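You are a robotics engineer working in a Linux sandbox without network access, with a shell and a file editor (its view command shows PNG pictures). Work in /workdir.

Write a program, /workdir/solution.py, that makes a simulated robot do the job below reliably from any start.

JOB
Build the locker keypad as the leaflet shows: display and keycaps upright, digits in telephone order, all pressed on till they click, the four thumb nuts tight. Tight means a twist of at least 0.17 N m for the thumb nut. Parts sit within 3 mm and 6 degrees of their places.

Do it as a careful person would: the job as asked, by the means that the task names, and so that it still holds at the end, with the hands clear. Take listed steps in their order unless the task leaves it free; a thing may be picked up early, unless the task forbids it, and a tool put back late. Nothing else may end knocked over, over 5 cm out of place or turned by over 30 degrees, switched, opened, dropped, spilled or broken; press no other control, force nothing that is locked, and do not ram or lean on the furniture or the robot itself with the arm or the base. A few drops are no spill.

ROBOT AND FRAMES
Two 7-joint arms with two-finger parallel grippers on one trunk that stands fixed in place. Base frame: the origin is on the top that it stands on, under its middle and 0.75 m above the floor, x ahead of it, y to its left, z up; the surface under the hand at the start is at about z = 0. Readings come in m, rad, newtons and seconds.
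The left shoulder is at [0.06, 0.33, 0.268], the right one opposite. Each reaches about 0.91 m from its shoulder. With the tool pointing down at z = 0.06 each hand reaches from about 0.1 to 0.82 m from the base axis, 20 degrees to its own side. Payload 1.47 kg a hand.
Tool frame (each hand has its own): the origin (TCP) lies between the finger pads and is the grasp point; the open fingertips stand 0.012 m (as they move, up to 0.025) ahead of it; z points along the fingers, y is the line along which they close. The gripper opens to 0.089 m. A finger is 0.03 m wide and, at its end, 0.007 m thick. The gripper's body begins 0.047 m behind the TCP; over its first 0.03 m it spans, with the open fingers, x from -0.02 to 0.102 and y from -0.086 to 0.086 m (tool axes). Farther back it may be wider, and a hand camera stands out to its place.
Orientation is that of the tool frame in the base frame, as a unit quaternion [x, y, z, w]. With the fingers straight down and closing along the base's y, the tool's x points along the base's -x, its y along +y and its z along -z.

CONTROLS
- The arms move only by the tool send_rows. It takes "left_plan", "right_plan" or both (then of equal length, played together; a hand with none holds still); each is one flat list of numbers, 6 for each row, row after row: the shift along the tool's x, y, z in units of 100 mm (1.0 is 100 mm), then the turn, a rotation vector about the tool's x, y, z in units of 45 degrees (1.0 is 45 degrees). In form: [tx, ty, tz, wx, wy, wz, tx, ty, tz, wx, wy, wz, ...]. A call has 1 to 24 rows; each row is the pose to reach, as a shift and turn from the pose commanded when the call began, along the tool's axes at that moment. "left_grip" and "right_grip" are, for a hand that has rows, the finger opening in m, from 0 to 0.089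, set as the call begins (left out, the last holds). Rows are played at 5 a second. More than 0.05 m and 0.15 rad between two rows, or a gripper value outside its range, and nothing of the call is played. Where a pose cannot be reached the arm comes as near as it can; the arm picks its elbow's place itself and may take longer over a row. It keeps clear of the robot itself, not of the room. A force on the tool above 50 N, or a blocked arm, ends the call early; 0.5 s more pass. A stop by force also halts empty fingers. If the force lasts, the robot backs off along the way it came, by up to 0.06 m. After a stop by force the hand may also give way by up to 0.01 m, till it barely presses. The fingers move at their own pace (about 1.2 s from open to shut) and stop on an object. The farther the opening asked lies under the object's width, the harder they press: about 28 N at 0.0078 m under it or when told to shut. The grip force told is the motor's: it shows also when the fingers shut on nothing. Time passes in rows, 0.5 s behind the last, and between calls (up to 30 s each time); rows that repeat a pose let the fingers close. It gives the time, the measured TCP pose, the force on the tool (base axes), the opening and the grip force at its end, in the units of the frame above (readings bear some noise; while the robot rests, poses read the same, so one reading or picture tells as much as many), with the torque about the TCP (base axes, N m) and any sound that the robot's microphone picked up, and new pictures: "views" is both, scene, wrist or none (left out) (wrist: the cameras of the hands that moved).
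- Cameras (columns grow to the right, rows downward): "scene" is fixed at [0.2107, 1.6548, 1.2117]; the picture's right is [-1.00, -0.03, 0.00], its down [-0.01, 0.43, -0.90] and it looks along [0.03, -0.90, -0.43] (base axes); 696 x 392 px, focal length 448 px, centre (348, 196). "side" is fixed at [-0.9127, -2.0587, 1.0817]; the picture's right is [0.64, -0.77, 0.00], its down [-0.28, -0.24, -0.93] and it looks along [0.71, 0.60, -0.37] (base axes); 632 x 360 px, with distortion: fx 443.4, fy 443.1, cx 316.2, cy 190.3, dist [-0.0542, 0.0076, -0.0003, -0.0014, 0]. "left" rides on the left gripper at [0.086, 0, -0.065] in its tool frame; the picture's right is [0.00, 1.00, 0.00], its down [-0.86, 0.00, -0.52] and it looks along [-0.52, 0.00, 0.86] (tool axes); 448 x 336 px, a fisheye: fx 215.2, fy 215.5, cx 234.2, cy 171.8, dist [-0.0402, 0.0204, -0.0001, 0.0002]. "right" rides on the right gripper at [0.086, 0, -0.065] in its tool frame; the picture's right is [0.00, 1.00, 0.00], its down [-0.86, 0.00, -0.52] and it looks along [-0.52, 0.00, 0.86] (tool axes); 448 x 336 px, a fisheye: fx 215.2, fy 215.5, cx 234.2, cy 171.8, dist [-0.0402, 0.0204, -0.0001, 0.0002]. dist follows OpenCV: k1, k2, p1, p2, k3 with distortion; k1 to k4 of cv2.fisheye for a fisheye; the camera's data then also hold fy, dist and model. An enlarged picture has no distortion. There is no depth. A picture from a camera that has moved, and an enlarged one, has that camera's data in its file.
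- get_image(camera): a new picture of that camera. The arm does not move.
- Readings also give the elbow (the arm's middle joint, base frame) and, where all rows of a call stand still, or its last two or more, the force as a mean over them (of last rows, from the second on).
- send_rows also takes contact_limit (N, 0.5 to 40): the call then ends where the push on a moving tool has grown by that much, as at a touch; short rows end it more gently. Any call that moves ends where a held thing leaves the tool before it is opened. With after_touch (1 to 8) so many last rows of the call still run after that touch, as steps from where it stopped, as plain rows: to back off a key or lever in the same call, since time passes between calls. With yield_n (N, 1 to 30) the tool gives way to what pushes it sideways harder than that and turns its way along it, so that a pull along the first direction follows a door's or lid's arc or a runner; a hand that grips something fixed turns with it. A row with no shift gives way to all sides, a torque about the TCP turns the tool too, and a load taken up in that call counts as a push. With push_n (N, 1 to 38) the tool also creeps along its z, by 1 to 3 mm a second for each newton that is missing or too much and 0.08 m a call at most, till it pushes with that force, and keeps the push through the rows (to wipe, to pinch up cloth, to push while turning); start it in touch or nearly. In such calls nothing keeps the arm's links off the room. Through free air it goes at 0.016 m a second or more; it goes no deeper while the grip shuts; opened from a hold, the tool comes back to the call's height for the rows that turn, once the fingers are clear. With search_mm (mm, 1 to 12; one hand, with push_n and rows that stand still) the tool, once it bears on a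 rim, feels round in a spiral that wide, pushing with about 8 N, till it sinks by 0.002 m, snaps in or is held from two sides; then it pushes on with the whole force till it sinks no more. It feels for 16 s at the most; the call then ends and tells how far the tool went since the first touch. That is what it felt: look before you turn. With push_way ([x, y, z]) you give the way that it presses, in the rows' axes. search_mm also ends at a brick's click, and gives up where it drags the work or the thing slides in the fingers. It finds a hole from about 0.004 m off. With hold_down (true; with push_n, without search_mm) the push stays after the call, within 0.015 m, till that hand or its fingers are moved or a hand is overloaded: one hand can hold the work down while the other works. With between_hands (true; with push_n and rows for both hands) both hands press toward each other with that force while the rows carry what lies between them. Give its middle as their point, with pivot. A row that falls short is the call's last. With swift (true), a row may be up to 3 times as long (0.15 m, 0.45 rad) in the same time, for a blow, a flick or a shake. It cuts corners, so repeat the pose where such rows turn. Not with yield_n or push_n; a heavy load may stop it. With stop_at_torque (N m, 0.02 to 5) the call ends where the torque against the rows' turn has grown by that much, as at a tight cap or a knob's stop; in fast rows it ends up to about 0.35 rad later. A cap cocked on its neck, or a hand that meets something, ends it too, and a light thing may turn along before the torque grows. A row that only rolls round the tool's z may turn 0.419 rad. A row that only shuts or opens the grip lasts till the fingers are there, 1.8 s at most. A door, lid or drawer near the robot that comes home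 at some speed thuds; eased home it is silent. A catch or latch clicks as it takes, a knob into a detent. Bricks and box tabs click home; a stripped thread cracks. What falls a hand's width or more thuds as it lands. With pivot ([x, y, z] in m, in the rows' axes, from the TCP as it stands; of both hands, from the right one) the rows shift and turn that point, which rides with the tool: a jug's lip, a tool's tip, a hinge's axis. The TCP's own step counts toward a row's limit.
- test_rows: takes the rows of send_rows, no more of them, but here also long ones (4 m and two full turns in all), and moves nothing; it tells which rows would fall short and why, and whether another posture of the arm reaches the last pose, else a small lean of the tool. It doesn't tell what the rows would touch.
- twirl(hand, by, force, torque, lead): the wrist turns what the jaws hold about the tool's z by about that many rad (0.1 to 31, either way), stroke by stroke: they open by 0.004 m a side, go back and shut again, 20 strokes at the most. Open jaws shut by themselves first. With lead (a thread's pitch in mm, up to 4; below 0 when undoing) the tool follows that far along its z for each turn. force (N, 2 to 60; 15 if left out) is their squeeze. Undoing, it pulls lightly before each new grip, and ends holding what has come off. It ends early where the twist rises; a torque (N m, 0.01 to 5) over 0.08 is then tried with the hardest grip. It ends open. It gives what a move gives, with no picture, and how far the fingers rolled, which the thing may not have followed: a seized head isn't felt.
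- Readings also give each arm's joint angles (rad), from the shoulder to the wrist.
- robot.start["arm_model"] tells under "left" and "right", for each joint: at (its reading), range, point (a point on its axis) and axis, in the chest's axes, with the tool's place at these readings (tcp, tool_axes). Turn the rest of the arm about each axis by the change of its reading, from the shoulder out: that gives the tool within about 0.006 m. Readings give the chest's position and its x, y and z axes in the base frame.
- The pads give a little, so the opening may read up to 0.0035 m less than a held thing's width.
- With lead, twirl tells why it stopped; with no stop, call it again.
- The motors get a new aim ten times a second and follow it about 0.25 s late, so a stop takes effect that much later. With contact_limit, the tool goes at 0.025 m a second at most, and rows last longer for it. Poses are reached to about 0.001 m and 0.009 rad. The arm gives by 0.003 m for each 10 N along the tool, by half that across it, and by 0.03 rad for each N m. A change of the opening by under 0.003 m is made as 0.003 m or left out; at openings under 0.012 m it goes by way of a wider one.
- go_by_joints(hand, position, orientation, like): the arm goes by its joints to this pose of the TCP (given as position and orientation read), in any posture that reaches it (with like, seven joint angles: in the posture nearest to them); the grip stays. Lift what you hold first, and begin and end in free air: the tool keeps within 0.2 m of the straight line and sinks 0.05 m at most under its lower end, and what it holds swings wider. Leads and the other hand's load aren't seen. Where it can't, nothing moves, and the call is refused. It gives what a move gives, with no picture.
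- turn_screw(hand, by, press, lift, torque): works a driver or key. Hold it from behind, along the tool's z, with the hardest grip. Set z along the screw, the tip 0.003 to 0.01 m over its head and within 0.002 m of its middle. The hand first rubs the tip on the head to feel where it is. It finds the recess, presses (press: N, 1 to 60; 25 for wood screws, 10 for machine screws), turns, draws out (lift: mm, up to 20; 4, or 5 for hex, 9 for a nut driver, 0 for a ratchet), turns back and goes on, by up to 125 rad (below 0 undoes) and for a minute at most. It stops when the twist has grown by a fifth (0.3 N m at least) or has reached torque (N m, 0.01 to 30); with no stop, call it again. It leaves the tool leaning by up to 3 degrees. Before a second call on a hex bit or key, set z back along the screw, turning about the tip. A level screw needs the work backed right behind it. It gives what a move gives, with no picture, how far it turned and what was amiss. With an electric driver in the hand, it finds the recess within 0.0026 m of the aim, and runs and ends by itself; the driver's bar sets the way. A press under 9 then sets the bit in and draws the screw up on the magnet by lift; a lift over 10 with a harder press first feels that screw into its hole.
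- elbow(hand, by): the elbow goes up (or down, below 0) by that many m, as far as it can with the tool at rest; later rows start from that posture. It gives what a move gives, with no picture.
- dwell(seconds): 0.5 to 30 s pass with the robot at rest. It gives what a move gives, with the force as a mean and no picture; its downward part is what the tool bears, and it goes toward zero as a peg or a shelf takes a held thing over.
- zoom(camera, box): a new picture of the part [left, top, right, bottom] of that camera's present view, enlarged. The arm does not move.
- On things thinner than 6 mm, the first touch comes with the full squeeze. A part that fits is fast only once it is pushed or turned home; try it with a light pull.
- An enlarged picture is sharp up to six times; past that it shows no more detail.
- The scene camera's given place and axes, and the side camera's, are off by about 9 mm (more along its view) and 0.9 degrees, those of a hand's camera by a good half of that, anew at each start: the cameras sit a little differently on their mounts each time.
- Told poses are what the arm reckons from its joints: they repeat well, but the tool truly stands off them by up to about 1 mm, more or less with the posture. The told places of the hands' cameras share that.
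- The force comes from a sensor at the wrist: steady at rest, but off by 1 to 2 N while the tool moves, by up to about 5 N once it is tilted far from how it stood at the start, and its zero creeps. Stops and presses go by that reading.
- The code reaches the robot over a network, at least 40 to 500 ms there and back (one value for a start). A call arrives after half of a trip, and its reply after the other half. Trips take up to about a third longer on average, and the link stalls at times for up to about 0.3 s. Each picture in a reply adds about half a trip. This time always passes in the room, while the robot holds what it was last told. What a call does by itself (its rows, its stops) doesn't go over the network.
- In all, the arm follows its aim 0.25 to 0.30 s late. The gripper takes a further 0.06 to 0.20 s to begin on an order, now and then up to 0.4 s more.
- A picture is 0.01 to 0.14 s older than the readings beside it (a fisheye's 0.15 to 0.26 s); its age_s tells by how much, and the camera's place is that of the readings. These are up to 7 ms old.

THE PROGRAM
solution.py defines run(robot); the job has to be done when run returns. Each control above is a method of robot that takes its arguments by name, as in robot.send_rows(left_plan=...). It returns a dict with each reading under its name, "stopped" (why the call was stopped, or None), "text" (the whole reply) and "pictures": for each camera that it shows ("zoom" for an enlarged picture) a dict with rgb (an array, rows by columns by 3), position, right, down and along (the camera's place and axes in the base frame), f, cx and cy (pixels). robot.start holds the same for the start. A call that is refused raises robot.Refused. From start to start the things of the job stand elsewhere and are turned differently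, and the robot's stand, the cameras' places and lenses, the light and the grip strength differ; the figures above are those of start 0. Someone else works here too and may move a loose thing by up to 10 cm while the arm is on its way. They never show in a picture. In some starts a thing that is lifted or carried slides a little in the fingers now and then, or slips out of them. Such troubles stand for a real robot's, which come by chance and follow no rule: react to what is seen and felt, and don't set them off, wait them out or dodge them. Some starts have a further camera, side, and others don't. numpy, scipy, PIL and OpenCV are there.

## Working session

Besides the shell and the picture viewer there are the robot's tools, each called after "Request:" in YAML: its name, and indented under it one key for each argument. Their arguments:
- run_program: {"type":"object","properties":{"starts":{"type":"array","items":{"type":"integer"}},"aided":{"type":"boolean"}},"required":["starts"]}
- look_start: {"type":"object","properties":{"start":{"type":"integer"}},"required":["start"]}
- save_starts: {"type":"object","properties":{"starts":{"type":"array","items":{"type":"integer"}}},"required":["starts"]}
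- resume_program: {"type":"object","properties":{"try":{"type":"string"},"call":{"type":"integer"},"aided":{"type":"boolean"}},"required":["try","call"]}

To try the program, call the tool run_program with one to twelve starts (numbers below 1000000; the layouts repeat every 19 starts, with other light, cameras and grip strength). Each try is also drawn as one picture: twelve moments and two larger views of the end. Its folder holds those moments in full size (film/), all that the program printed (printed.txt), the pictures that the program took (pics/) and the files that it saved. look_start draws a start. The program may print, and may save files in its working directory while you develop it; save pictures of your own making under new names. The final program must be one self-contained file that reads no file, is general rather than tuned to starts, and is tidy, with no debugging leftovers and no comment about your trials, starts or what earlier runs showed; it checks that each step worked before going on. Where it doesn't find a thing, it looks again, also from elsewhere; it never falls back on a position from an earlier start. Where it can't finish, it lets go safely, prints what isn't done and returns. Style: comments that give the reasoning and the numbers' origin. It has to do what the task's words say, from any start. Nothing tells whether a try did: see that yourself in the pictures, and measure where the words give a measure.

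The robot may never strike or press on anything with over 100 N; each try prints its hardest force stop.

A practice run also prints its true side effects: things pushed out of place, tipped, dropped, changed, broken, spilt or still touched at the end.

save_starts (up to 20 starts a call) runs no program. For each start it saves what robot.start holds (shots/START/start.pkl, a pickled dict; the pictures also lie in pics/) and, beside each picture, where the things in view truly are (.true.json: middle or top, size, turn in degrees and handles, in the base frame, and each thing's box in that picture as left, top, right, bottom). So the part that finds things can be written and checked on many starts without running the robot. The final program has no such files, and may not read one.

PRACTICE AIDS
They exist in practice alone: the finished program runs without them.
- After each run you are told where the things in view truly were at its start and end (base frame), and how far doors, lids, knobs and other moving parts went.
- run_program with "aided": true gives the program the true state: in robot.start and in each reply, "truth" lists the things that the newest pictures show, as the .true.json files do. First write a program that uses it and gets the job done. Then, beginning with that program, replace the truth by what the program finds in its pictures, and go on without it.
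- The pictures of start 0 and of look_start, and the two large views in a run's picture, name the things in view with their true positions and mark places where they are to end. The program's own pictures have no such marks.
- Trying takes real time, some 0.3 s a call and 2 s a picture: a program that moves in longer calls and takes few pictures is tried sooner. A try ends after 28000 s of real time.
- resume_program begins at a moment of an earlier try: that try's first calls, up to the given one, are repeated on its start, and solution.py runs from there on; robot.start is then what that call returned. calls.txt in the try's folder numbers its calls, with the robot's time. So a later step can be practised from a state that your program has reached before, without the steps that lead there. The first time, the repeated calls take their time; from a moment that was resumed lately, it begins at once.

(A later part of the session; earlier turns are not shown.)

```bash
cd /workdir; cat src/d_arm.py src/d_map.py
```

```text
# ---------------------------------------------------------------- the arms

CAMERA = Pose((0.086, 0, -0.065), turn(-np.arctan2(0.5165, 0.8563) * Y) @ turn(90 * DEG * Z))
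FULLY_OPEN = 0.089


def tip_length(opening):
    """How far the fingertips stand ahead of the TCP; the linkage draws them back as it opens."""
    return np.interp(opening, [0, 0.028, 0.04, 0.06, 0.089], [0.0248, 0.0246, 0.0237, 0.0206, 0.012])


def gripper(opening, camera=True):
    """The hand as blocks in the tool frame: per side the pad, its backing and two steps of
    the linkage; then the body, and the camera with its bracket and counterweight."""
    h, t = opening / 2 / MM, tip_length(opening) / MM
    solids = [block((-24, 34), (-54, 54), (-150, -46))]
    for s in (1, -1):
        solids += [block((-15, 15), (s * h, s * (h + 7)), (t - 52, t)),
                   block((-9, 9), (s * h, s * (h + 14)), (t - 40, t - 9)),
                   block((-14, 14), (s * h, s * (h + 28)), (t - 56, t - 36)),
                   block((-14, 14), (s * h, s * min(h + 52, 86)), (-80, t - 56))]
    if camera:
        solids += [block((72, 110), (-16, 16), (-102, -57)), block((-56, 75), (-19, 19), (-132, -77)),
                   block((-42, 42), (-52, 52), (-260, -150))]
    return solids


def aimed(target, distance, R, ahead, aside):
    """The tool's pose that has the target this far from the camera, at these angles off the tool's z."""
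    return Pose(target - R @ (CAMERA.p + distance * unit(np.array([-np.tan(ahead), np.tan(aside), 1]))), R)


class Arm:
    """One arm with its camera. All moves are given in the base frame and sent relative to
    the measured pose, so that repeating a move corrects what is left of its error."""

    def __init__(self, robot, name, readings):
        self.robot, self.name, self.readings = robot, name, readings
        self.side = 1 if name == "left" else -1
        chest = Pose(readings["chest position"], np.array(readings["chest axes"]).T)
        self.shoulder = chest.apply(robot.start["arm_model"][name]["point"][0])
        self.lens = robot.start["pictures"][name]
        self.mount, self.snaps = Pose(), 0
        self.held, self.hold = None, Pose()  # the part in the fingers and its pose in the tool frame

    def read(self, what):
        return self.readings[f"{self.name}_{what}"]

    @property
    def pose(self):
        return Pose(self.read("position"), Rotation.from_quat(self.read("orientation")).as_matrix())

    @property
    def opening(self):
        return self.read("opening")

    def call(self, control, **arguments):
        reply = getattr(self.robot, control)(**arguments)
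        self.readings.update(reply)
        self.snaps += "snap" in str(reply.get("heard"))
        return reply

    def rows(self, poses):
        back = self.pose.inverse()
        steps = [back @ pose for pose in poses]
        return [float(v) for step in steps for v in np.r_[step.p / 0.1, rotvec(step.R) / (45 * DEG)]]

    def play(self, poses, grip=None, **options):
        if grip is not None:
            options[f"{self.name}_grip"] = float(grip)
        return self.call("send_rows", **{f"{self.name}_plan": self.rows(poses)}, **options)

    def twist(self, pose):
        """The last joint's angle at this pose with the elbow upright, give or take full turns."""
        offset = pose.p - self.shoulder
        return wrap(self.side * (lean_and_yaw(pose.R)[1] - np.arctan2(offset[1], offset[0])) - np.pi)

    def ease(self, pose):
        """How well the arm reaches a pose, by the wrist's distance from the column (the wrist is
        247 mm behind the TCP): 1 for sure, 0 perhaps, -1 not at all."""
        out = np.linalg.norm((pose.apply(-0.247 * Z) - self.shoulder)[:2])
        if not 0.165 < out < 0.72:
            return -1
        return int(0.24 < out < 0.62 and pose.R[2, 2] < -0.9 and pose.p[2] < 0.3)

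    def effort(self, pose):
        """About how many seconds it takes to get to a pose; dear near the last joint's limit."""
        twist = self.twist(pose)
        spin = abs(twist - self.read("joint angles")[6])
        return max(np.linalg.norm(pose.p - self.pose.p) / 0.2, spin / 0.65) + 30 * max(abs(twist) - 2.6, 0)

    def reaches(self, poses):
        """Whether the arm can follow these poses; the robot is asked where that is in doubt."""
        ease = min(map(self.ease, poses))
        if ease:
            return ease > 0
        some = [poses[round(k)] for k in np.linspace(0, len(poses) - 1, min(len(poses), 8))]
        return "short" not in self.robot.test_rows(**{f"{self.name}_plan": self.rows(some)})["text"]

    def route(self, goals, stride=0.04, stride_angle=0.13):
        """Rows through the goals: straight lines for the hand (or what it holds) that bend round the
        arm's own column, with the yaw turning the way that keeps the last joint inside its +-175 degrees."""
        here, poses = self.pose, []
        joint = self.read("joint angles")[6]
        twist = joint + wrap(self.twist(here) - joint)
        pivot = self.hold.p * [1, 1, 0]
        for goal in goals:
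            # The elbow can swing to lend the joint some 0.3 rad, which spares a full turn.
            new_twist = twist + wrap(self.twist(goal) - twist)
            if abs(new_twist) > np.pi + 0.3:
                new_twist = wrap(new_twist)
            (lean, yaw), (new_lean, new_yaw) = lean_and_yaw(here.R), lean_and_yaw(goal.R)
            a, b = (here.p - self.shoulder)[:2], (goal.p - self.shoulder)[:2]
            rough = self.side * (new_twist - twist) + np.arctan2(b[1], b[0]) - np.arctan2(a[1], a[0])
            spin = rough + wrap(new_yaw - yaw - rough)
            s = np.linspace(0, 1, 50)
            path = np.linspace(here.apply(pivot), goal.apply(pivot), 50)
            offsets = (path - self.shoulder)[:, :2]
            least = np.interp(s, [0, 0.3, 0.7, 1], np.minimum(0.26, np.linalg.norm(offsets[[0, 0, -1, -1]], axis=1)))
            path[:, :2] += unit(offsets) * np.maximum(least - np.linalg.norm(offsets, axis=1), 0)[:, None]
            angle = np.hypot(spin, np.linalg.norm(new_lean - lean)) + 0.5 * abs(spin) * np.linalg.norm(new_lean - lean)
            length = 49 * np.linalg.norm(np.diff(path, axis=0), axis=1).max() + angle * np.linalg.norm(pivot)
            count = max(1, int(np.ceil(max(length / stride, angle / stride_angle))))
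            for f in np.arange(1, count + 1) / count:
                R = turn(lean + f * (new_lean - lean)) @ down(yaw + f * spin)
                poses.append(Pose([np.interp(f, s, axis) for axis in path.T] - R @ pivot, R))
            here, twist = goal, new_twist
        return poses

    def move(self, *goals, grip=None, stride=0.04):
        """Goes through the goals in free air. The last pose is held for two more rows, as the
        arm lags by 0.3 s and a picture shows what was up to 0.26 s ago."""
        poses = self.route(goals, stride)
        poses += poses[-1:] * 2
        for first in range(0, len(poses), 24):
            reply = self.play(poses[first:first + 24], grip)
            if reply["stopped"]:
                raise Trouble(f"the {self.name} arm was {reply['stopped']}")
            if gap(self.pose, poses[first:first + 24][-1])[0] > 0.012:
                raise Trouble(f"the {self.name} arm fell short of its aim")

    def feel(self, goal, limit, stride):
        """Goes to the goal, unless it meets something with this force (N) first."""
        poses = self.route([goal], stride)
        for first in range(0, len(poses), 24):
            reply = self.play(poses[first:first + 24], contact_limit=limit)
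            if reply["stopped"]:
                break
        return reply

    def settle(self, goal):
        """Goes to the goal as exactly as can be. The motors' aim lies on a grid of 1 mm and half
        a degree, so only corrections by whole steps of it have a sure effect."""
        self.move(goal)
        for _ in range(3):
            here = self.pose
            shift = np.round((goal.p - here.p) / MM * 0.9) * MM
            twist = np.round(rotvec(goal.R @ here.R.T) / (0.5 * DEG) * 0.75) * 0.5 * DEG
            if not shift[:2].any() and not twist.any():
                break
            self.play([Pose(here.p + shift, turn(twist) @ here.R)])

    def grip(self, opening):
        return self.play([self.pose], grip=opening)

    def look(self, target, half):
        """An enlarged picture that spans half (m) to each side of the target."""
        camera = self.pose @ CAMERA @ self.mount
        q = camera.inverse().apply(target)
        off_axis = np.arctan2(np.hypot(*q[:2]), q[2])
        bend = 1 + sum(k * off_axis ** (2 * i + 2) for i, k in enumerate(self.lens["dist"]))
        middle = [self.lens["cx"], self.lens["cy"]] + self.lens["f"] * off_axis * bend * unit(q[:2])
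        size = np.array(self.lens["rgb"].shape[1::-1])
        reach = np.clip(self.lens["f"] * np.arctan2(half, np.linalg.norm(q)), 24, size[1] / 2)
        middle = np.clip(middle, reach, size - reach)
        reply = self.robot.zoom(camera=self.name, box=[round(v) for v in np.r_[middle - reach, middle + reach]])
        return View(reply["pictures"]["zoom"], self)


# ---------------------------------------------------------------- the table from above

CELL = 2 * MM


def grid(x, y):
    """Points CELL apart over two ranges, 2 mm above the origin's plane (about the parts' middles)."""
    return np.stack(np.meshgrid(np.arange(*x, CELL), np.arange(*y, CELL), 2 * MM, indexing="ij"), -1)[:, :, 0]


def find_mat(views):
    """The mat's pose from its near and left edges, where warm wood gives way to the blue table.
    It lies square to the robot and is 12 mm thick."""
    points = grid((0.1, 0.6), (0.1, 0.85)) + 10 * MM * Z
    falls = []
    for axis, way in ((0, -1), (1, 1)):
        total, count = 0, 0
        for view in views:
            inner, outer = (view.project(points + s * way * 6 * MM * np.eye(3)[axis]) for s in (-1, 1))
            seen = view.inside(inner) & view.inside(outer)
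            fall = view.sample(inner, view.tints)[..., 0] - view.sample(outer, view.tints)[..., 0]
            total, count = total + (seen * np.clip(fall, -0.6, 0.6)).sum(1 - axis), count + seen.sum(1 - axis)
        falls.append(ndimage.gaussian_filter1d(total / (count + 30), 2))
    if falls[1].max() < 0.2:
        raise Trouble("the mat was not found")
    guess = flat(points[falls[0].argmax(), 0, 0], points[0, falls[1].argmax(), 1] - 0.45, 0.012)
    return fit(MAT, guess, views, (6, 4, 2), ON_A_SURFACE)[0]


class Map:
    """What the views show on the mat and the table that is neither mat nor table."""

    def __init__(self, views, mat, solids):
        self.points = mat.apply(grid((-0.12, 0.48), (-0.596, 0.596)))
        self.layers = []
        for view in views:
            eye, pixels = view.camera.p, view.project(self.points)
            seen = view.inside(pixels)
            points = self.points[seen]
            on_mat = np.zeros_like(seen)
            on_mat[seen] = hidden(points + (points - eye) * 0.014 / (eye[2] - 0.014), eye, MAT.placed(mat), 0)
            seen[seen] = ~hidden(points, eye, [*solids, *view.fingers], -3 * MM)
            tints = view.sample(pixels, view.tints)
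            # The mat is the warmest large thing in a picture and the table the coolest.
            plain = np.where(on_mat[..., None], self.backdrop(tints, seen & on_mat, 85),
                             self.backdrop(tints, seen & ~on_mat, 30))
            warm, green, bright = np.moveaxis(tints - plain, -1, 0)
            odd = seen & ((abs(warm) > 0.13) | (abs(green) > 0.1) | (bright < -0.9) | (bright > 0.4))
            gold = (warm > np.where(on_mat, 0.5, 1.2)) & (green > 0.08)
            self.layers.append((seen, odd, gold & odd))
        self.seen = sum(layer[0].astype(int) for layer in self.layers)
        self.odd = sum(layer[1].astype(np.float32) for layer in self.layers) / np.maximum(self.seen, 1)

    @staticmethod
    def backdrop(tints, region, percentile):
        """The region's own tints, smoothed over some 50 mm, with whatever lies on it left out."""
        if not region.any():
            return tints
        plain = np.percentile(tints[region], [percentile, 50, 50], axis=0).diagonal()
        for allowed in (0.15, 0.11, 0.09):
            weight = (region & (abs(tints - plain)[..., :2].max(-1) < allowed)).astype(np.float32)[..., None]
            sums = cv2.blur(cv2.blur(np.dstack([tints * weight, weight]), (21, 21)), (21, 21))
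            plain = (sums[..., :3] + 0.02 * plain) / (sums[..., 3:] + 0.02)
        return plain

    def rectangles(self, length, width, count=3):
        """The poses (up to a half turn) where a rectangle is best filled, with a free rim."""
        odd = cv2.resize(self.odd.astype(np.float32), None, fx=0.5, fy=0.5, interpolation=cv2.INTER_AREA)
        along, across = np.meshgrid(*[np.arange(-48, 49) * 2 * CELL] * 2, indexing="ij")
        yaws, merits = np.arange(0, 180, 3) * DEG, []
        for yaw in yaws:
            out = np.maximum(abs(along * np.cos(yaw) + across * np.sin(yaw)) - length / 2,
                             abs(across * np.cos(yaw) - along * np.sin(yaw)) - width / 2)
            inner, rim = (out < 0) & (out > -0.03), (out > 0) & (out < 0.016)
            merits.append(cv2.filter2D(odd, -1, inner / inner.sum() - rim / rim.sum(), borderType=cv2.BORDER_CONSTANT))
        merits, places, poses = np.array(merits), self.points[::2, ::2][:len(odd), :odd.shape[1]], []
        for _ in range(count):
            k, row, column = np.unravel_index(merits.argmax(), merits.shape)
            poses.append(flat(*places[row, column], yaws[k]))
            merits[:, np.linalg.norm(places - poses[-1].p, axis=-1) < 0.1] = -1
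        return poses

    def blobs(self):
        """Places of small things with the shapes that they may have, the largest first."""
        found = []
        for seen, odd, gold in self.layers:
            solid = ndimage.binary_fill_holes(ndimage.binary_closing(odd))
            solid = ndimage.binary_opening(solid, np.ones((4, 4))) & seen
            depth = ndimage.gaussian_filter(ndimage.distance_transform_edt(solid), 1.0) * CELL
            labels = ndimage.label(solid)[0]
            for row, column in np.argwhere((depth == ndimage.maximum_filter(depth, 11)) & (depth > 5.5 * MM)):
                whole = labels == labels[row, column]
                near = whole & (np.linalg.norm(self.points - self.points[row, column], axis=-1) < 0.018)
                shapes = [NUT] if gold[near].mean() > 0.2 else [CAP, NUT]
                found.append((depth[row, column], self.points[near].mean(0), shapes))
                if whole.sum() * CELL ** 2 > 0.002:  # the display covers 0.0036 m2, a cap a third of that
                    found.append((1 + whole.sum(), self.points[whole].mean(0), [DISPLAY]))
        return [blob[1:] for blob in sorted(found, key=lambda blob: -blob[0])]


def find_big(shape, size, height, views, chart):
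    """The pose of the housing, board or plate, which lies flat with its origin about this high."""
    best, share = None, 0.0
    for rectangle_pose in chart.rectangles(*size):
        near = [view for view in views if view.inside(view.project(rectangle_pose.p), -100)]
        for half_turn in (0, np.pi) if near else ():
            guess = flat(*rectangle_pose.p[:2], height, rectangle_pose.yaw + half_turn)
            guesses = scattered(guess, ON_A_SURFACE * [2, 1, 1, 0, 0, 0.4], 30, guess.R)
            found = search(shape, guesses, near, (4 * MM, 2 * MM, MM), ON_A_SURFACE * [1, 1, 1, 0.1, 0.1, 1])
            best, share = max((best, share), found, key=lambda pair: pair[1])
        log('find big', shape.name, ps(best), round(share, 2))
        if share > 0.6:
            break
    # The wrong part meets up to 0.3 of the edges, the right one 0.45 even before the camera is calibrated.
    if share < 0.36:
        raise Trouble(f"the {shape.name} was not found")
    return fit(shape, best, views, (3, 2, 1.5), ON_A_SURFACE * [1, 1, 20, 3, 3, 1])[0]


@functools.cache
def ways_to_lie(shape):
    """Poses over the origin in which a small part may lie: flat, leaning on the mat's edge,
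    on its side or upside down, on the table or on the mat."""
    period, tilts = {CAP: (90, (32, 90)), DISPLAY: (180, ()), NUT: (15, (40, 90, 140, 180))}[shape]
    turns = [turn(yaw * DEG * Z) for yaw in np.arange(0, period, period / 12)]
    for tilt, toward in itertools.product(tilts, range(0, 360, 40)):
        turns += [turn(toward * DEG * Z) @ turn(tilt * DEG * Y) @ turn(yaw * DEG * Z)
                  for yaw in range(0, period if tilt < 90 else 1, 30)]
    return [Pose((0, 0, floor + shape.depth(R)), R) for R in turns for floor in (0, 0.012)]


def find_small(shape, place, views):
    """The pose of a small part that lies about this place, and the share of its edges that were met."""
    ways = ways_to_lie(shape) * (1 + 200 // len(ways_to_lie(shape)))
    shifts = np.random.default_rng(0).normal(size=(len(ways), 3)) * [4 * MM, 4 * MM, MM] + place * [1, 1, 0]
    pose, share = search(shape, [way.shifted(shift) for way, shift in zip(ways, shifts)], views,
                         np.array([5, 3, 2, 1, 0.5]) * MM, 2 * ANYHOW)
    return fit(shape, pose, views, (3, 2), ANYHOW * 0.5)[0], share


def calibrate(arm, shape, pose, height, views, others):
    """Finds how the camera truly sits on the hand from views of one part with the hand turned
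    several ways: a shift of the camera makes the part seem to wander as the hand turns."""
    rows, places = [], []
    for view in views:
        guesses = scattered(pose, np.array([8 * MM, 8 * MM, 3 * MM, 0, 0, 0.01]), 60)
        seen = search(shape, guesses, [view], np.array([4, 2, 1]) * MM, ANYHOW * [1, 1, 1, 0.01, 0.01, 0.2])[0]
        seen, share = fit(shape, seen, [view], (4, 2, 1.5), ANYHOW * [2, 2, 2, 0.1, 0.1, 0.2])
        if share > 0.55:
            rows.append(np.c_[np.eye(3)[:, :2], -view.camera.R])
            places.append(seen.p - height * Z)
    if len(rows) < 3:
        raise Trouble(f"the {arm.name} camera saw too little of the {shape.name}")
    x, y, *shift = np.linalg.lstsq(np.vstack(rows), np.concatenate(places), rcond=None)[0]
    arm.mount = arm.mount @ Pose(shift)
    return fit(shape, flat(x, y, height, pose.yaw), views + others, (6, 4, 3, 2, 1.5),
               ON_A_SURFACE * [1, 1, 0.1, 0.1, 0.1, 1], calibrate=arm)
```

```bash
cd /workdir; cat src/e_bench.py src/f_handling.py
```

```text
# ---------------------------------------------------------------- moving among the things

@functools.cache
def hand_points(opening_mm):
    """Points on the hand, each with the room it needs: the fingers' shape is known to
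    1 mm, the rest only roughly."""
    solids = gripper(opening_mm * MM)
    skins = [(solid.skin(5 * MM), 0) if solid.high[2] > 0 else (solid.skin(16 * MM), 4 * MM) for solid in solids]
    return np.vstack([np.c_[skin, np.full(len(skin), room)] for skin, room in skins])


def clearance(poses, points, solids):
    """The least room, up to 30 mm, that points (tool frame, as in hand_points) keep from the solids."""
    places = np.vstack([pose.apply(points[:, :3]) for pose in poses])
    room = np.tile(points[:, 3], len(poses))
    low, high = places.min(0) - 0.03, places.max(0) + 0.03
    least = 0.03
    for solid in solids:
        if (solid.bounds[1] > low).all() and (solid.bounds[0] < high).all():
            near = places[:, 2] < solid.bounds[1][2] + 0.03
            least = (solid.distance(places[near]) - room[near]).min(initial=least)
    return least


class Part:
    """A part of the keypad. One that was only seen from afar is rough: its place may be 5 mm off."""

    def __init__(self, shape, pose, rough=False):
        self.shape, self.pose, self.rough = shape, pose, rough
        self.label, self.seat = None, None

    def solids(self):
        if not self.rough:
            return self.shape.placed(self.pose)
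        half = self.shape.solids[0].high[:2] + 5 * MM if self.shape is DISPLAY else (0.018, 0.018)
        return [Box((*half, 0), (-half[0], -half[1], 0.032), flat(*self.pose.p[:2], 0, self.pose.yaw))]

    @property
    def outline(self):
        return printed(self.shape, self.label) if self.label in INK else self.shape


class Bench:
    """What is known of the table, and the ways of the hands among the things on it."""

    # The big parts' outlines, and the heights of their origins as they are laid out.
    BIG = {PLATE: ((0.3, 0.17), 0.0225), BOARD: ((0.24, 0.136), 0.014), HOUSING: ((0.3, 0.17), MAT_TOP)}

    def __init__(self, robot):
        readings = dict(robot.start)
        self.left, self.right = self.arms = [Arm(robot, name, readings) for name in ("left", "right")]
        self.mat, self.stale, self.calibrated = None, True, False
        self.shifts = itertools.cycle((0, 0.04, -0.04))  # each new survey looks from elsewhere
        self.loose, self.fitted = [], []  # the first of the fitted is the housing itself
        # The arms' columns, and the camera pole with its foot.
        self.own = [solid.moved(Pose(arm.shoulder * [1, 1, 0])) for arm in self.arms for solid in disc(72, (0, 330))]
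        self.own += [block((-50, 50), (-50, 50), (0, 60)), block((-100, 30), (-35, 35), (0, 900))]

    def solids(self, without=None, floors=True):
        fixed = [solid.moved(self.mat) for solid in ROOM + BATTENS + FLOORS * floors] + self.own
        return fixed + [solid for part in self.loose + self.fitted if part is not without for solid in part.solids()]

    def load(self, arm, opening=None):
        """Points on the hand and on what it holds."""
        points = [hand_points(round((opening or arm.opening) / MM))]
        if arm.held:
            skin = np.vstack([solid.skin(8 * MM) for solid in arm.held.shape.placed(arm.hold)])
            points.append(np.c_[skin, np.zeros(len(skin))])
        return np.vstack(points)

    def way(self, arm, goal, then=()):
        """Goals that lead to this one through free air: straight, or over higher and higher corners."""
        here, points, solids = arm.pose, self.load(arm), self.solids()
        need = min(0.012, clearance([here, goal], points, solids)) - 1.5 * MM
        asked = 0
        for lift in (None, 0, 0.04, 0.09, 0.15):
            height = max(here.p[2], goal.p[2]) + (lift or 0)
            start, end = (Pose((*pose.p[:2], height), pose.R) for pose in (here, goal))
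            inward = [Pose((np.clip(pose.p[0], 0.3, 0.42), *pose.p[1:]), pose.R) for pose in (start, end)]
            for corners in [[]] if lift is None else [[start, end], [start, *inward, end]]:
                goals = [*corners, goal]
                if clearance(arm.route(goals, 0.015), points, solids) > need:
                    if arm.reaches(arm.route([*goals, *then])):
                        return goals
                    asked += 1
                    if asked == 3:
                        return None

    def go(self, arm, goals, grip=None):
        if not goals:
            raise NoWay(f"the {arm.name} arm has no free way")
        arm.move(*goals, grip=grip, stride=0.03 if arm.held else 0.04)
        # The elbow drifts sideways; off the upright plane through the wrist, it goes back up.
        ahead = unit((arm.pose.apply(-0.247 * Z) - arm.shoulder) * [1, 1, 0])
        if abs(np.cross(ahead, arm.read("elbow") - arm.shoulder)[2]) > 0.12:
            arm.call("elbow", hand=arm.name, by=0.15)

    def travel(self, arm, goal, grip=None):
        self.go(arm, self.way(arm, goal), grip)

    def park(self, arm):
        """Over its own end of the mat, out of the other arm's way and out of its pictures."""
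        goal = Pose(self.mat.apply((0.14, arm.side * 0.46, 0.27)), down(arm.side * 90 * DEG))
        if gap(arm.pose, goal)[0] > 0.03:
            self.travel(arm, goal, grip=0.04)

    def use(self, arm):
        self.park(self.left if arm is self.right else self.right)
        return arm

    def view(self, arm, target, half, distance=0.19, earlier=()):
        """A picture of the target from a new side, 30 degrees or more from the earlier views."""
        options, yaw = [], lean_and_yaw(arm.pose.R)[1]
        for spin, lean, (ahead, aside), far in itertools.product(
                range(0, 360, 30), (0, -15, 20, 40), ((10, -21), (10, 21), (28, 0), (-6, 0)), (1, 1.3)):
            pose = aimed(target, distance * far, down(yaw + spin * DEG, lean * DEG), ahead * DEG, aside * DEG)
            toward = unit(pose.apply(CAMERA.p) - target)
            if toward[2] > 0.75 and all(toward @ unit(view.camera.p - target) < 0.866 for view in earlier) and arm.ease(pose) >= 0:
                options.append((arm.effort(pose) + abs(lean) / 15 + 4 * far - 2 * arm.ease(pose) - 3 * toward[2], pose))
        points, solids = self.load(arm), self.solids()
        tall = [solid for solid in solids if solid.distance(target) > 5 * MM]
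        free = (pose for _, pose in sorted(options, key=lambda option: option[0])
                if clearance([pose], points, solids) > 0.012 and not hidden(target, pose.apply(CAMERA.p), tall))
        self.go(arm, next(filter(None, (self.way(arm, pose) for pose in itertools.islice(free, 8))), None))
        return arm.look(target, half)

    # ------------------------------------------------------------ finding the things

    def overlook(self, arm, y, half=0.16):
        """Two pictures from 0.45 m above that span the table's depth at this y."""
        pose = aimed(np.array([0.37, y, 0.01]), 0.45, down(arm.side * 90 * DEG, -12 * DEG), 12 * DEG, 0)
        arm.move(Pose((*arm.pose.p[:2], max(arm.pose.p[2], 0.25)), arm.pose.R), pose, grip=0.04)
        return [arm.look(np.array([x, y - 0.04 * (arm is self.right), 0.01]), half) for x in (0.25, 0.49)]

    def survey(self):
        """Looks over the whole table and finds all parts anew."""
        shift = next(self.shifts)
        if self.mat is None:
            views = self.overlook(self.left, 0.58 + shift) + self.overlook(self.left, 0.34 + shift)
            self.mat = find_mat(views)
        views = {}
        for arm, stations in ((self.left, (0.44, 0.15)), (self.right, (-0.39, -0.1))):
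            self.use(arm)
            views[arm] = [view for y in stations for view in self.overlook(arm, self.mat.p[1] + y + shift)]
        if not self.calibrated:
            self.calibrate(self.right, BOARD, views[self.right])
            self.calibrate(self.left, PLATE, views[self.left])
            self.calibrated = True
        views = views[self.left] + views[self.right]
        self.mat = fit(MAT, self.mat, views, (4, 2, 1.5), ON_A_SURFACE)[0]
        self.loose = []
        chart = self.chart(views, [])
        if self.fitted:
            self.shift_keypad(find_big(self.keypad(), *self.BIG[HOUSING], views, chart))
        else:
            self.fitted = [Part(HOUSING, find_big(HOUSING, *self.BIG[HOUSING], views, chart))]
        note(views, self.keypad(), self.fitted[0].pose, 'survey')
        for shape in (BOARD, PLATE):
            if not self.has(shape):
                self.loose.append(Part(shape, find_big(shape, *self.BIG[shape], views, chart)))
        for place, shapes in self.chart(views, self.loose + self.fitted).blobs():
            near = [view for view in views if view.inside(view.project(place), 15)]
            if near and all(solid.distance(place) > 3 * MM for part in self.loose for solid in part.solids()):
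                pose, share, shape = max(((*find_small(shape, place, near), shape) for shape in shapes), key=lambda f: f[1])
                if share > (0.5 if shape is DISPLAY else 0.3):
                    self.loose.append(Part(shape, flat(*(pose.p if shape is DISPLAY else place)[:2], 0.016, pose.yaw), True))
        self.stale = False

    def chart(self, views, parts):
        """A map that leaves out the fixed things and these parts. The battens lie under the plate."""
        hiding = [solid.moved(self.mat) for solid in (ROOM + BATTENS if parts else ROOM)] + self.own
        return Map(views, self.mat, hiding + [solid for part in parts for solid in part.solids()])

    def calibrate(self, arm, shape, views):
        size, height = self.BIG[shape]
        pose = find_big(shape, size, height, views, self.chart(views, []))
        self.use(arm)
        round_about = []
        for yaw, slant in ((30, 30), (90, 0), (150, 15), (215, 25), (270, 30)):
            goals = self.way(arm, aimed(pose.p, 0.28, down(arm.side * yaw * DEG, (slant - 12) * DEG), 12 * DEG, 0))
            if goals:
                self.go(arm, goals)
                round_about.append(arm.look(pose.p, 0.56 * size[0]))
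        calibrate(arm, shape, pose, height, round_about, views)

    def has(self, shape):
        return next((part for part in self.fitted if part.shape is shape), None)

    def keypad(self):
        """The housing with all that is fitted to it as one shape; the small parts only hide edges."""
        edges, lines, solids = [], [], []
        for part in self.fitted:
            pose = self.fitted[0].pose.inverse() @ part.pose
            solids += part.shape.placed(pose)
            if part.shape in self.BIG:
                points = np.c_[pose.apply(part.shape.points[:, :3]), part.shape.points[:, 3:] @ pose.R.T]
                edges.append(points[~part.shape.thin])
                lines.append(points[part.shape.thin])
        return Shape("keypad", edges, solids, lines)

    def shift_keypad(self, pose):
        shift = pose @ self.fitted[0].pose.inverse()
        for part in self.fitted:
            part.pose = shift @ part.pose

    def find_keypad(self, views, blockers=()):
        """Finds the keypad where it was last seen, give or take the few mm that a push drags it."""
        last = self.fitted[0].pose
        pose, share = locate(self.keypad(), flat(*last.p[:2], MAT_TOP, last.yaw), views,
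                             ON_A_SURFACE * [1, 1, 0.4, 0.25, 0.25, 0.4], blockers=blockers)
        log('keypad', ps(pose), round(share, 2)); note(views, self.keypad(), pose, 'keypad')
        if share < 0.5:
            raise Trouble("the keypad is not where it was")
        self.shift_keypad(pose)

    def examine(self, arm, part):
        """Looks at a part from two sides or more, to know just how it lies and what it is."""
        if part.shape in self.BIG:
            views = [self.view(arm, part.pose.p, 0.17, 0.26)]
            pose, share = locate(part.shape, part.pose, views, ON_A_SURFACE)
            log('big', ps(pose), round(share, 2)); note(views, part.shape, pose, 'big')
            if share < 0.65:
                raise Trouble(f"the {part.shape.name} is not where it was")
            part.pose = pose
            return views
        place, label = part.pose.p, None
        views = [self.view(arm, place, 0.075)]
        for count in (2, 3, 4):
            try:
                views.append(self.view(arm, place, 0.075, earlier=views))
            except NoWay:
                if count == 2:
                    raise
                break
            pose, share = find_small(part.shape, place, views)
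            log('examine', part.shape.name, ps(pose), round(share, 2), len(views))
            if share > 0.45 and part.shape is not NUT:
                pose, label = recognise(part.shape, pose, views)
            if share > 0.45 and (label or part.shape is NUT) or share <= 0.45 and count == 3:
                break
        if share <= 0.45:
            note(views, part.shape, pose, 'missed')
            raise Trouble(f"the {part.shape.name} is not where it was")
        part.pose, part.label, part.rough = pose, label, False
        note(views, part.outline, pose, 'examine')
        for other in self.loose:
            if other.rough and all(view.inside(view.project(other.pose.p), 50) for view in views[:2]):
                pose, share = find_small(other.shape, other.pose.p, views)
                if share > 0.5:
                    other.pose, other.rough = pose, False
        return views


# ---------------------------------------------------------------- picking up and setting down

Grip = collections.namedtuple("Grip", "centres width depth yaws release")

# Per part: the points that it may be gripped round, its width there, how far the fingertips go
# past that point, the tool's yaws, and the opening that lets it go once it is fitted (all in mm).
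# The board is taken by its middle switch and the plate by a flange.
GRIPS = {BOARD: Grip([(-4, 0, 2)], 16, 0, range(0, 360, 90), 27),
         PLATE: Grip([(0, 83.75, 3), (0, -83.75, 3)], 2.5, 0, (0, 180), 16),
         DISPLAY: Grip([(0, 0, 0)], 40, -1, (90, 270), 44),
         CAP: Grip([(0, 0, 0)], 28, 0.5, range(0, 360, 90), 32),
         NUT: Grip([(0, 0, 0)], 24.4, 4, range(0, 360, 20), 34)}

# The tilts (degrees) from which a part that is let go settles upright, on its side or upside
# down, with a good margin to its tipping angles, and the price of the regrips that follow.
RESTS = {CAP: [(0, 30, 0), (90, 15, 10), (180, 30, 20)],
         NUT: [(0, 20, 0), (90, 12, 10), (180, 25, 20)],
         DISPLAY: [(0, 25, 0)]}


def grip_pose(shape, centre, yaw, pitch, offset, deeper):
    """The tool's pose in the part's frame, pitched about the closing line, with the part an
    offset along the pads and deeper between them than usual (degrees and mm)."""
    grip, R = GRIPS[shape], down(yaw * DEG, pitch * DEG)
    return Pose(MM * np.array(centre) - R @ (offset * MM, 0, tip_length(grip.width * MM) - (grip.depth + deeper) * MM), R)


def square_in_hand(shape, hold):
    """Whether a part that is held like this can be pushed straight onto its seat."""
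    if shape not in RESTS:
        return True
    usual = grip_pose(shape, (0, 0, 0), 0, 0, 0, 0).inverse()
    return (-hold.R[2, 2] > np.cos((8 if shape is NUT else 13) * DEG)
            and abs(hold.p[0]) < 7.5 * MM and hold.p[2] - usual.p[2] < 4.5 * MM)


def ways_down(shape, hold):
    """How a held part can be left on a flat top: (price, the hand's lean, the part's height when
    it is let go, the drop from there), the best first."""
    corners = np.vstack([np.c_[solid.corners, np.full(8, 1.5 * MM if solid.high[2] > 0 else 6 * MM)]
                         for solid in gripper(GRIPS[shape].width * MM)])
    ways = []
    for lean in np.arange(-75, 46, 5):
        R = down(0, lean * DEG)
        lying = R @ hold.R
        height = shape.depth(lying)
        drop = max(0, (corners[:, 3] - (corners[:, :3] - hold.p) @ R[2]).max() - height)
        for rest, allowed, price in RESTS[shape]:
            off = abs(Pose(R=lying).tilt / DEG - rest)
            if off <= allowed and drop < 5 * MM:
                ways.append((price + 3 * (off / allowed) ** 2 + abs(lean) / 40 + drop / (2 * MM), lean * DEG, height + drop, drop))
    return sorted(ways)


@functools.cache
def price_of_hold(shape, pitch, offset, deeper):
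    """The trouble that a grip leaves: none if the part can go straight to its seat."""
    grip = GRIPS[shape]
    hold = grip_pose(shape, grip.centres[0], grip.yaws[0], pitch, offset, deeper).inverse()
    unsure = abs(offset) / 6 + max(-deeper, 0) / 3
    direct = unsure + abs(pitch) / 10 if square_in_hand(shape, hold) else np.inf
    ways = ways_down(shape, hold) if shape in RESTS else []
    return direct, 7 + unsure / 2 + (ways[0][0] if ways else np.inf)


class Handling(Bench):
    """Gets a loose part into a hand so that it can be fitted, by way of regrips if it lies awkwardly."""

    def seat(self, arm, part, hold):
        """Where the part belongs (the top of the board is 14 mm above the housing's underside)."""
        housing, board = self.fitted[0], self.has(BOARD)
        if part.shape is BOARD:
            return housing.pose @ Pose((0, 0, 14 * MM))
        if part.shape is PLATE:
            return housing.pose @ Pose((0, 0, 28.5 * MM))
        if part.shape is DISPLAY:
            return board.pose @ Pose((94 * MM, 0, 9 * MM))
        if part.shape is CAP:
            return board.pose @ Pose(np.r_[KEY_PLACES[KEY_ORDER.index(part.label)], 24.6] * MM)
        place = housing.pose.apply(np.r_[part.label, 38.5] * MM)
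        return flat(*place, part.swing[1] + Pose(R=FINGERS_DOWN @ hold.R).yaw)

    def can_fit(self, arm, part, hold):
        if part.label is None or not square_in_hand(part.shape, hold):
            return False
        tool = self.seat(arm, part, hold) @ hold.inverse()
        room = clearance([tool, tool.shifted(0.03 * Z)], hand_points(GRIPS[part.shape].release), self.solids(part))
        return room > 0.3 * MM and arm.ease(tool) >= 0 and abs(arm.twist(tool)) < 3.0

    def grips(self, arm, part):
        """All ways to take the part, the best first: (price, the tool's pose, the hold, whether it fits so).
        A part that leans may also be taken with the closing line nearer to level; the pads then square it."""
        shape, options = part.shape, []
        small = shape in RESTS
        for centre, yaw in itertools.product(GRIPS[shape].centres, GRIPS[shape].yaws):
            axis = part.pose.R @ down(yaw * DEG)[:, 1]
            for level in (0, 0.5, 1) if abs(axis[2]) > 0.1 else (1,):
                squaring = swing(axis, unit(axis * [1, 1, 1 - level]))
                squared = Pose(part.pose.p, turn(squaring) @ part.pose.R)
                for pitch in range(-180, 180, 10) if small else (0,):
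                    tool = squared @ grip_pose(shape, centre, yaw, pitch, 0, 0)
                    if np.linalg.norm(squaring) > 28 * DEG or abs(axis[2]) > 0.7 or tool.R[2, 2] > -0.3 or arm.ease(tool) < 0:
                        continue
                    price = np.linalg.norm(squaring) / (8 * DEG) + 2 * (1 + tool.R[2, 2]) + arm.effort(tool) / 5
                    for offset, deeper in itertools.product((0, 3, -3, 6, -6, 11, -11), (0, 3, -3, -5.5)) if small else [(0, 0)]:
                        options += [(price + more, direct, squared, (centre, yaw, pitch, offset, deeper))
                                    for more, direct in zip(price_of_hold(shape, pitch, offset, deeper), (True, False))
                                    if more < np.inf]
        for price, direct, squared, grip in sorted(options, key=lambda option: option[0]):
            tool = grip_pose(shape, *grip)
            yield price, squared @ tool, tool.inverse(), direct

    def choose_grip(self, arm, part):
        """The best grip that has room round it and a free way to it: (the way, tool pose, hold, opening)."""
        width = round(GRIPS[part.shape].width)
        others = [solid for solid in self.solids(part) if solid.distance(part.pose.p) < 0.35]
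        found = []
        for price, tool, hold, direct in self.grips(arm, part):
            if len(found) >= 12 and price > found[3][0] or found and price > found[0][0] + 30:
                break
            for opening in (width + 16, width + 9):
                points = hand_points(opening)
                room = clearance([tool], points, others)
                if room > MM:
                    room = min(room, clearance([tool @ Pose(-k * 0.012 * Z) for k in range(5)], points, others + part.solids()))
                if room > MM and (not direct or self.can_fit(arm, part, hold)):
                    found = sorted([*found, (price + max(3.5 - room / MM, 0) + (opening < width + 16) / 2, tool, hold, opening * MM)],
                                   key=lambda option: option[0])
        tried = []
        for price, tool, hold, opening in found:
            if len(tried) < 6 and all(gap(tool, other)[1] > 0.1 for other in tried):
                tried.append(tool)
                goals = self.way(arm, tool @ Pose(-0.05 * Z), [tool])
                if goals:
                    log('grip', round(price, 1), ps(tool), 'lean', round(np.degrees(np.arccos(-tool.R[2, 2]))), 'hold', hs(hold), opening)
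                    return goals, tool, hold, opening
        raise Trouble(f"the {part.shape.name} cannot be gripped where it lies")

    def pick(self, arm, part, views):
        goals, tool, hold, opening = self.choose_grip(arm, part)
        self.go(arm, goals, opening)
        # A last look from right above, as someone may have moved the part meanwhile.
        small = part.shape in RESTS
        view = arm.look(part.pose.p, 0.06 if small else 0.12)
        pose, share = locate(part.outline, part.pose, views + [view], ANYHOW * 0.5 if small else ON_A_SURFACE)
        still_there = fit(part.outline, pose, [view], (4, 2), ANYHOW * 0.1)[1]
        log('last look', ps(pose), round(share, 2), round(still_there, 2)); note([view], part.outline, pose, 'last')
        if still_there < 0.45:
            raise Trouble(f"the {part.shape.name} is not where it was")
        tool, part.pose = pose @ part.pose.inverse() @ tool, pose
        arm.move(tool @ Pose(-0.022 * Z))
        arm.feel(tool, 4, 4 * MM)
        if gap(arm.pose, tool)[0] > 3 * MM:
            raise Trouble(f"a finger met something on its way to the {part.shape.name}")
        arm.grip(0)
        # The pads centre the part along the closing line and leave it where it is otherwise.
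        off = (arm.pose.inverse() @ tool).p * [1, 0, 1]
        arm.held, arm.hold, arm.origin = part, hold.shifted(off), arm.pose
        self.loose.remove(part)
        log('gripped', arm.opening, off * 1000)
        self.check_grip(arm)
        arm.move(arm.pose.shifted(0.01 * Z), arm.pose.shifted(0.055 * Z), stride=0.012)
        self.see_hold(arm)

    def check_grip(self, arm):
        width = GRIPS[arm.held.shape].width * MM
        if not max(width - 3.5 * MM, 1.5 * MM) < arm.opening < width + 5 * MM:
            raise Trouble(f"the {arm.held.shape.name} is not rightly in the fingers")

    def see_hold(self, arm):
        """Measures how the part sits in the fingers now; it can slide along the pads and turn between them."""
        self.check_grip(arm)
        part, expected = arm.held, arm.pose @ arm.hold
        view = arm.look(expected.p, 0.032 if part.shape in (CAP, NUT) else 0.06 if part.shape is DISPLAY else 0.13)
        freedom = np.array([5 * MM, MM, 3 * MM, 0.02, 0.2, 0.02] if part.shape in RESTS else [3 * MM, MM, 2 * MM, 0.03, 0.04, 0.01])
        pose, share = locate(part.outline, expected, [view], freedom, arm.pose.R)
        log('hold', hs(arm.hold), '->', hs(arm.pose.inverse() @ pose), round(share, 2)); note([view], part.outline, pose, 'hold')
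        if share < 0.55:
            raise Trouble(f"the {part.shape.name} is not rightly in the fingers")
        arm.hold = arm.pose.inverse() @ pose
        return view

    def free_spots(self, arm):
        """Places on the mat with room all round, those best that are roomy, near and easy to reach."""
        spots = self.mat.apply([(x, y, 0.01) for x in np.arange(0.05, 0.32, 0.02) for y in np.arange(-0.41, 0.42, 0.02)])
        room = np.min([solid.distance(spots) for solid in self.solids(floors=False)], 0)
        prices = (np.linalg.norm(spots - arm.pose.p, axis=1) - 8 * np.minimum(room, 0.07)
                  + 2 * abs(np.linalg.norm((spots - arm.shoulder)[:, :2], axis=1) - 0.4))
        chosen = []
        for k in np.argsort(prices):
            if room[k] > 0.035 and all(np.linalg.norm(spots[k] - other) > 0.06 for other in chosen):
                chosen.append(spots[k])
        return chosen[:5]

    def set_down(self, arm):
        """Leaves a small part on a free spot, as upright as the hand can turn it."""
        part, options = arm.held, []
        for (price, lean, height, drop), (rank, spot), yaw in itertools.product(
                ways_down(part.shape, arm.hold), enumerate(self.free_spots(arm)), range(0, 360, 30)):
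            R = down(yaw * DEG, lean)
            tool = Pose((*spot[:2], MAT_TOP + height) - R @ arm.hold.p, R)
            if arm.ease(tool) >= 0:
                options.append((price + rank / 3 + arm.effort(tool) / 5, tool, drop))
        opening = round(GRIPS[part.shape].width) + 12
        points, solids = self.load(arm, opening * MM), self.solids(floors=False)
        free = ((tool, drop) for _, tool, drop in sorted(options, key=lambda option: option[0])
                if clearance([tool, tool @ Pose(-0.04 * Z)], points, solids) > 6 * MM)
        for tool, drop in itertools.islice(free, 10):
            goals = self.way(arm, tool.shifted(0.035 * Z), [tool])
            if goals:
                break
        else:
            raise Trouble(f"there is no room to set the {part.shape.name} down")
        log('set down', ps(tool), 'lean', round(np.degrees(np.arccos(-tool.R[2, 2]))), 'part', ps(tool @ arm.hold), 'drop', drop * 1000)
        self.go(arm, goals)
        arm.feel(tool.shifted(5 * MM * Z), 3, 4 * MM)
        arm.feel(tool.shifted(-MM * Z * (drop == 0)), 2.5, MM)
        part.pose, part.rough, part.label = arm.pose @ arm.hold, True, None
        self.let_go(arm, opening * MM)
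        self.loose.append(part)

    def let_go(self, arm, opening):
        arm.grip(opening)
        arm.held, arm.hold = None, Pose()
        away = unit(Z - arm.pose.R[:, 2])
        arm.play(arm.route([arm.pose.shifted(0.015 * away), arm.pose.shifted(0.055 * away)], 0.01))
```

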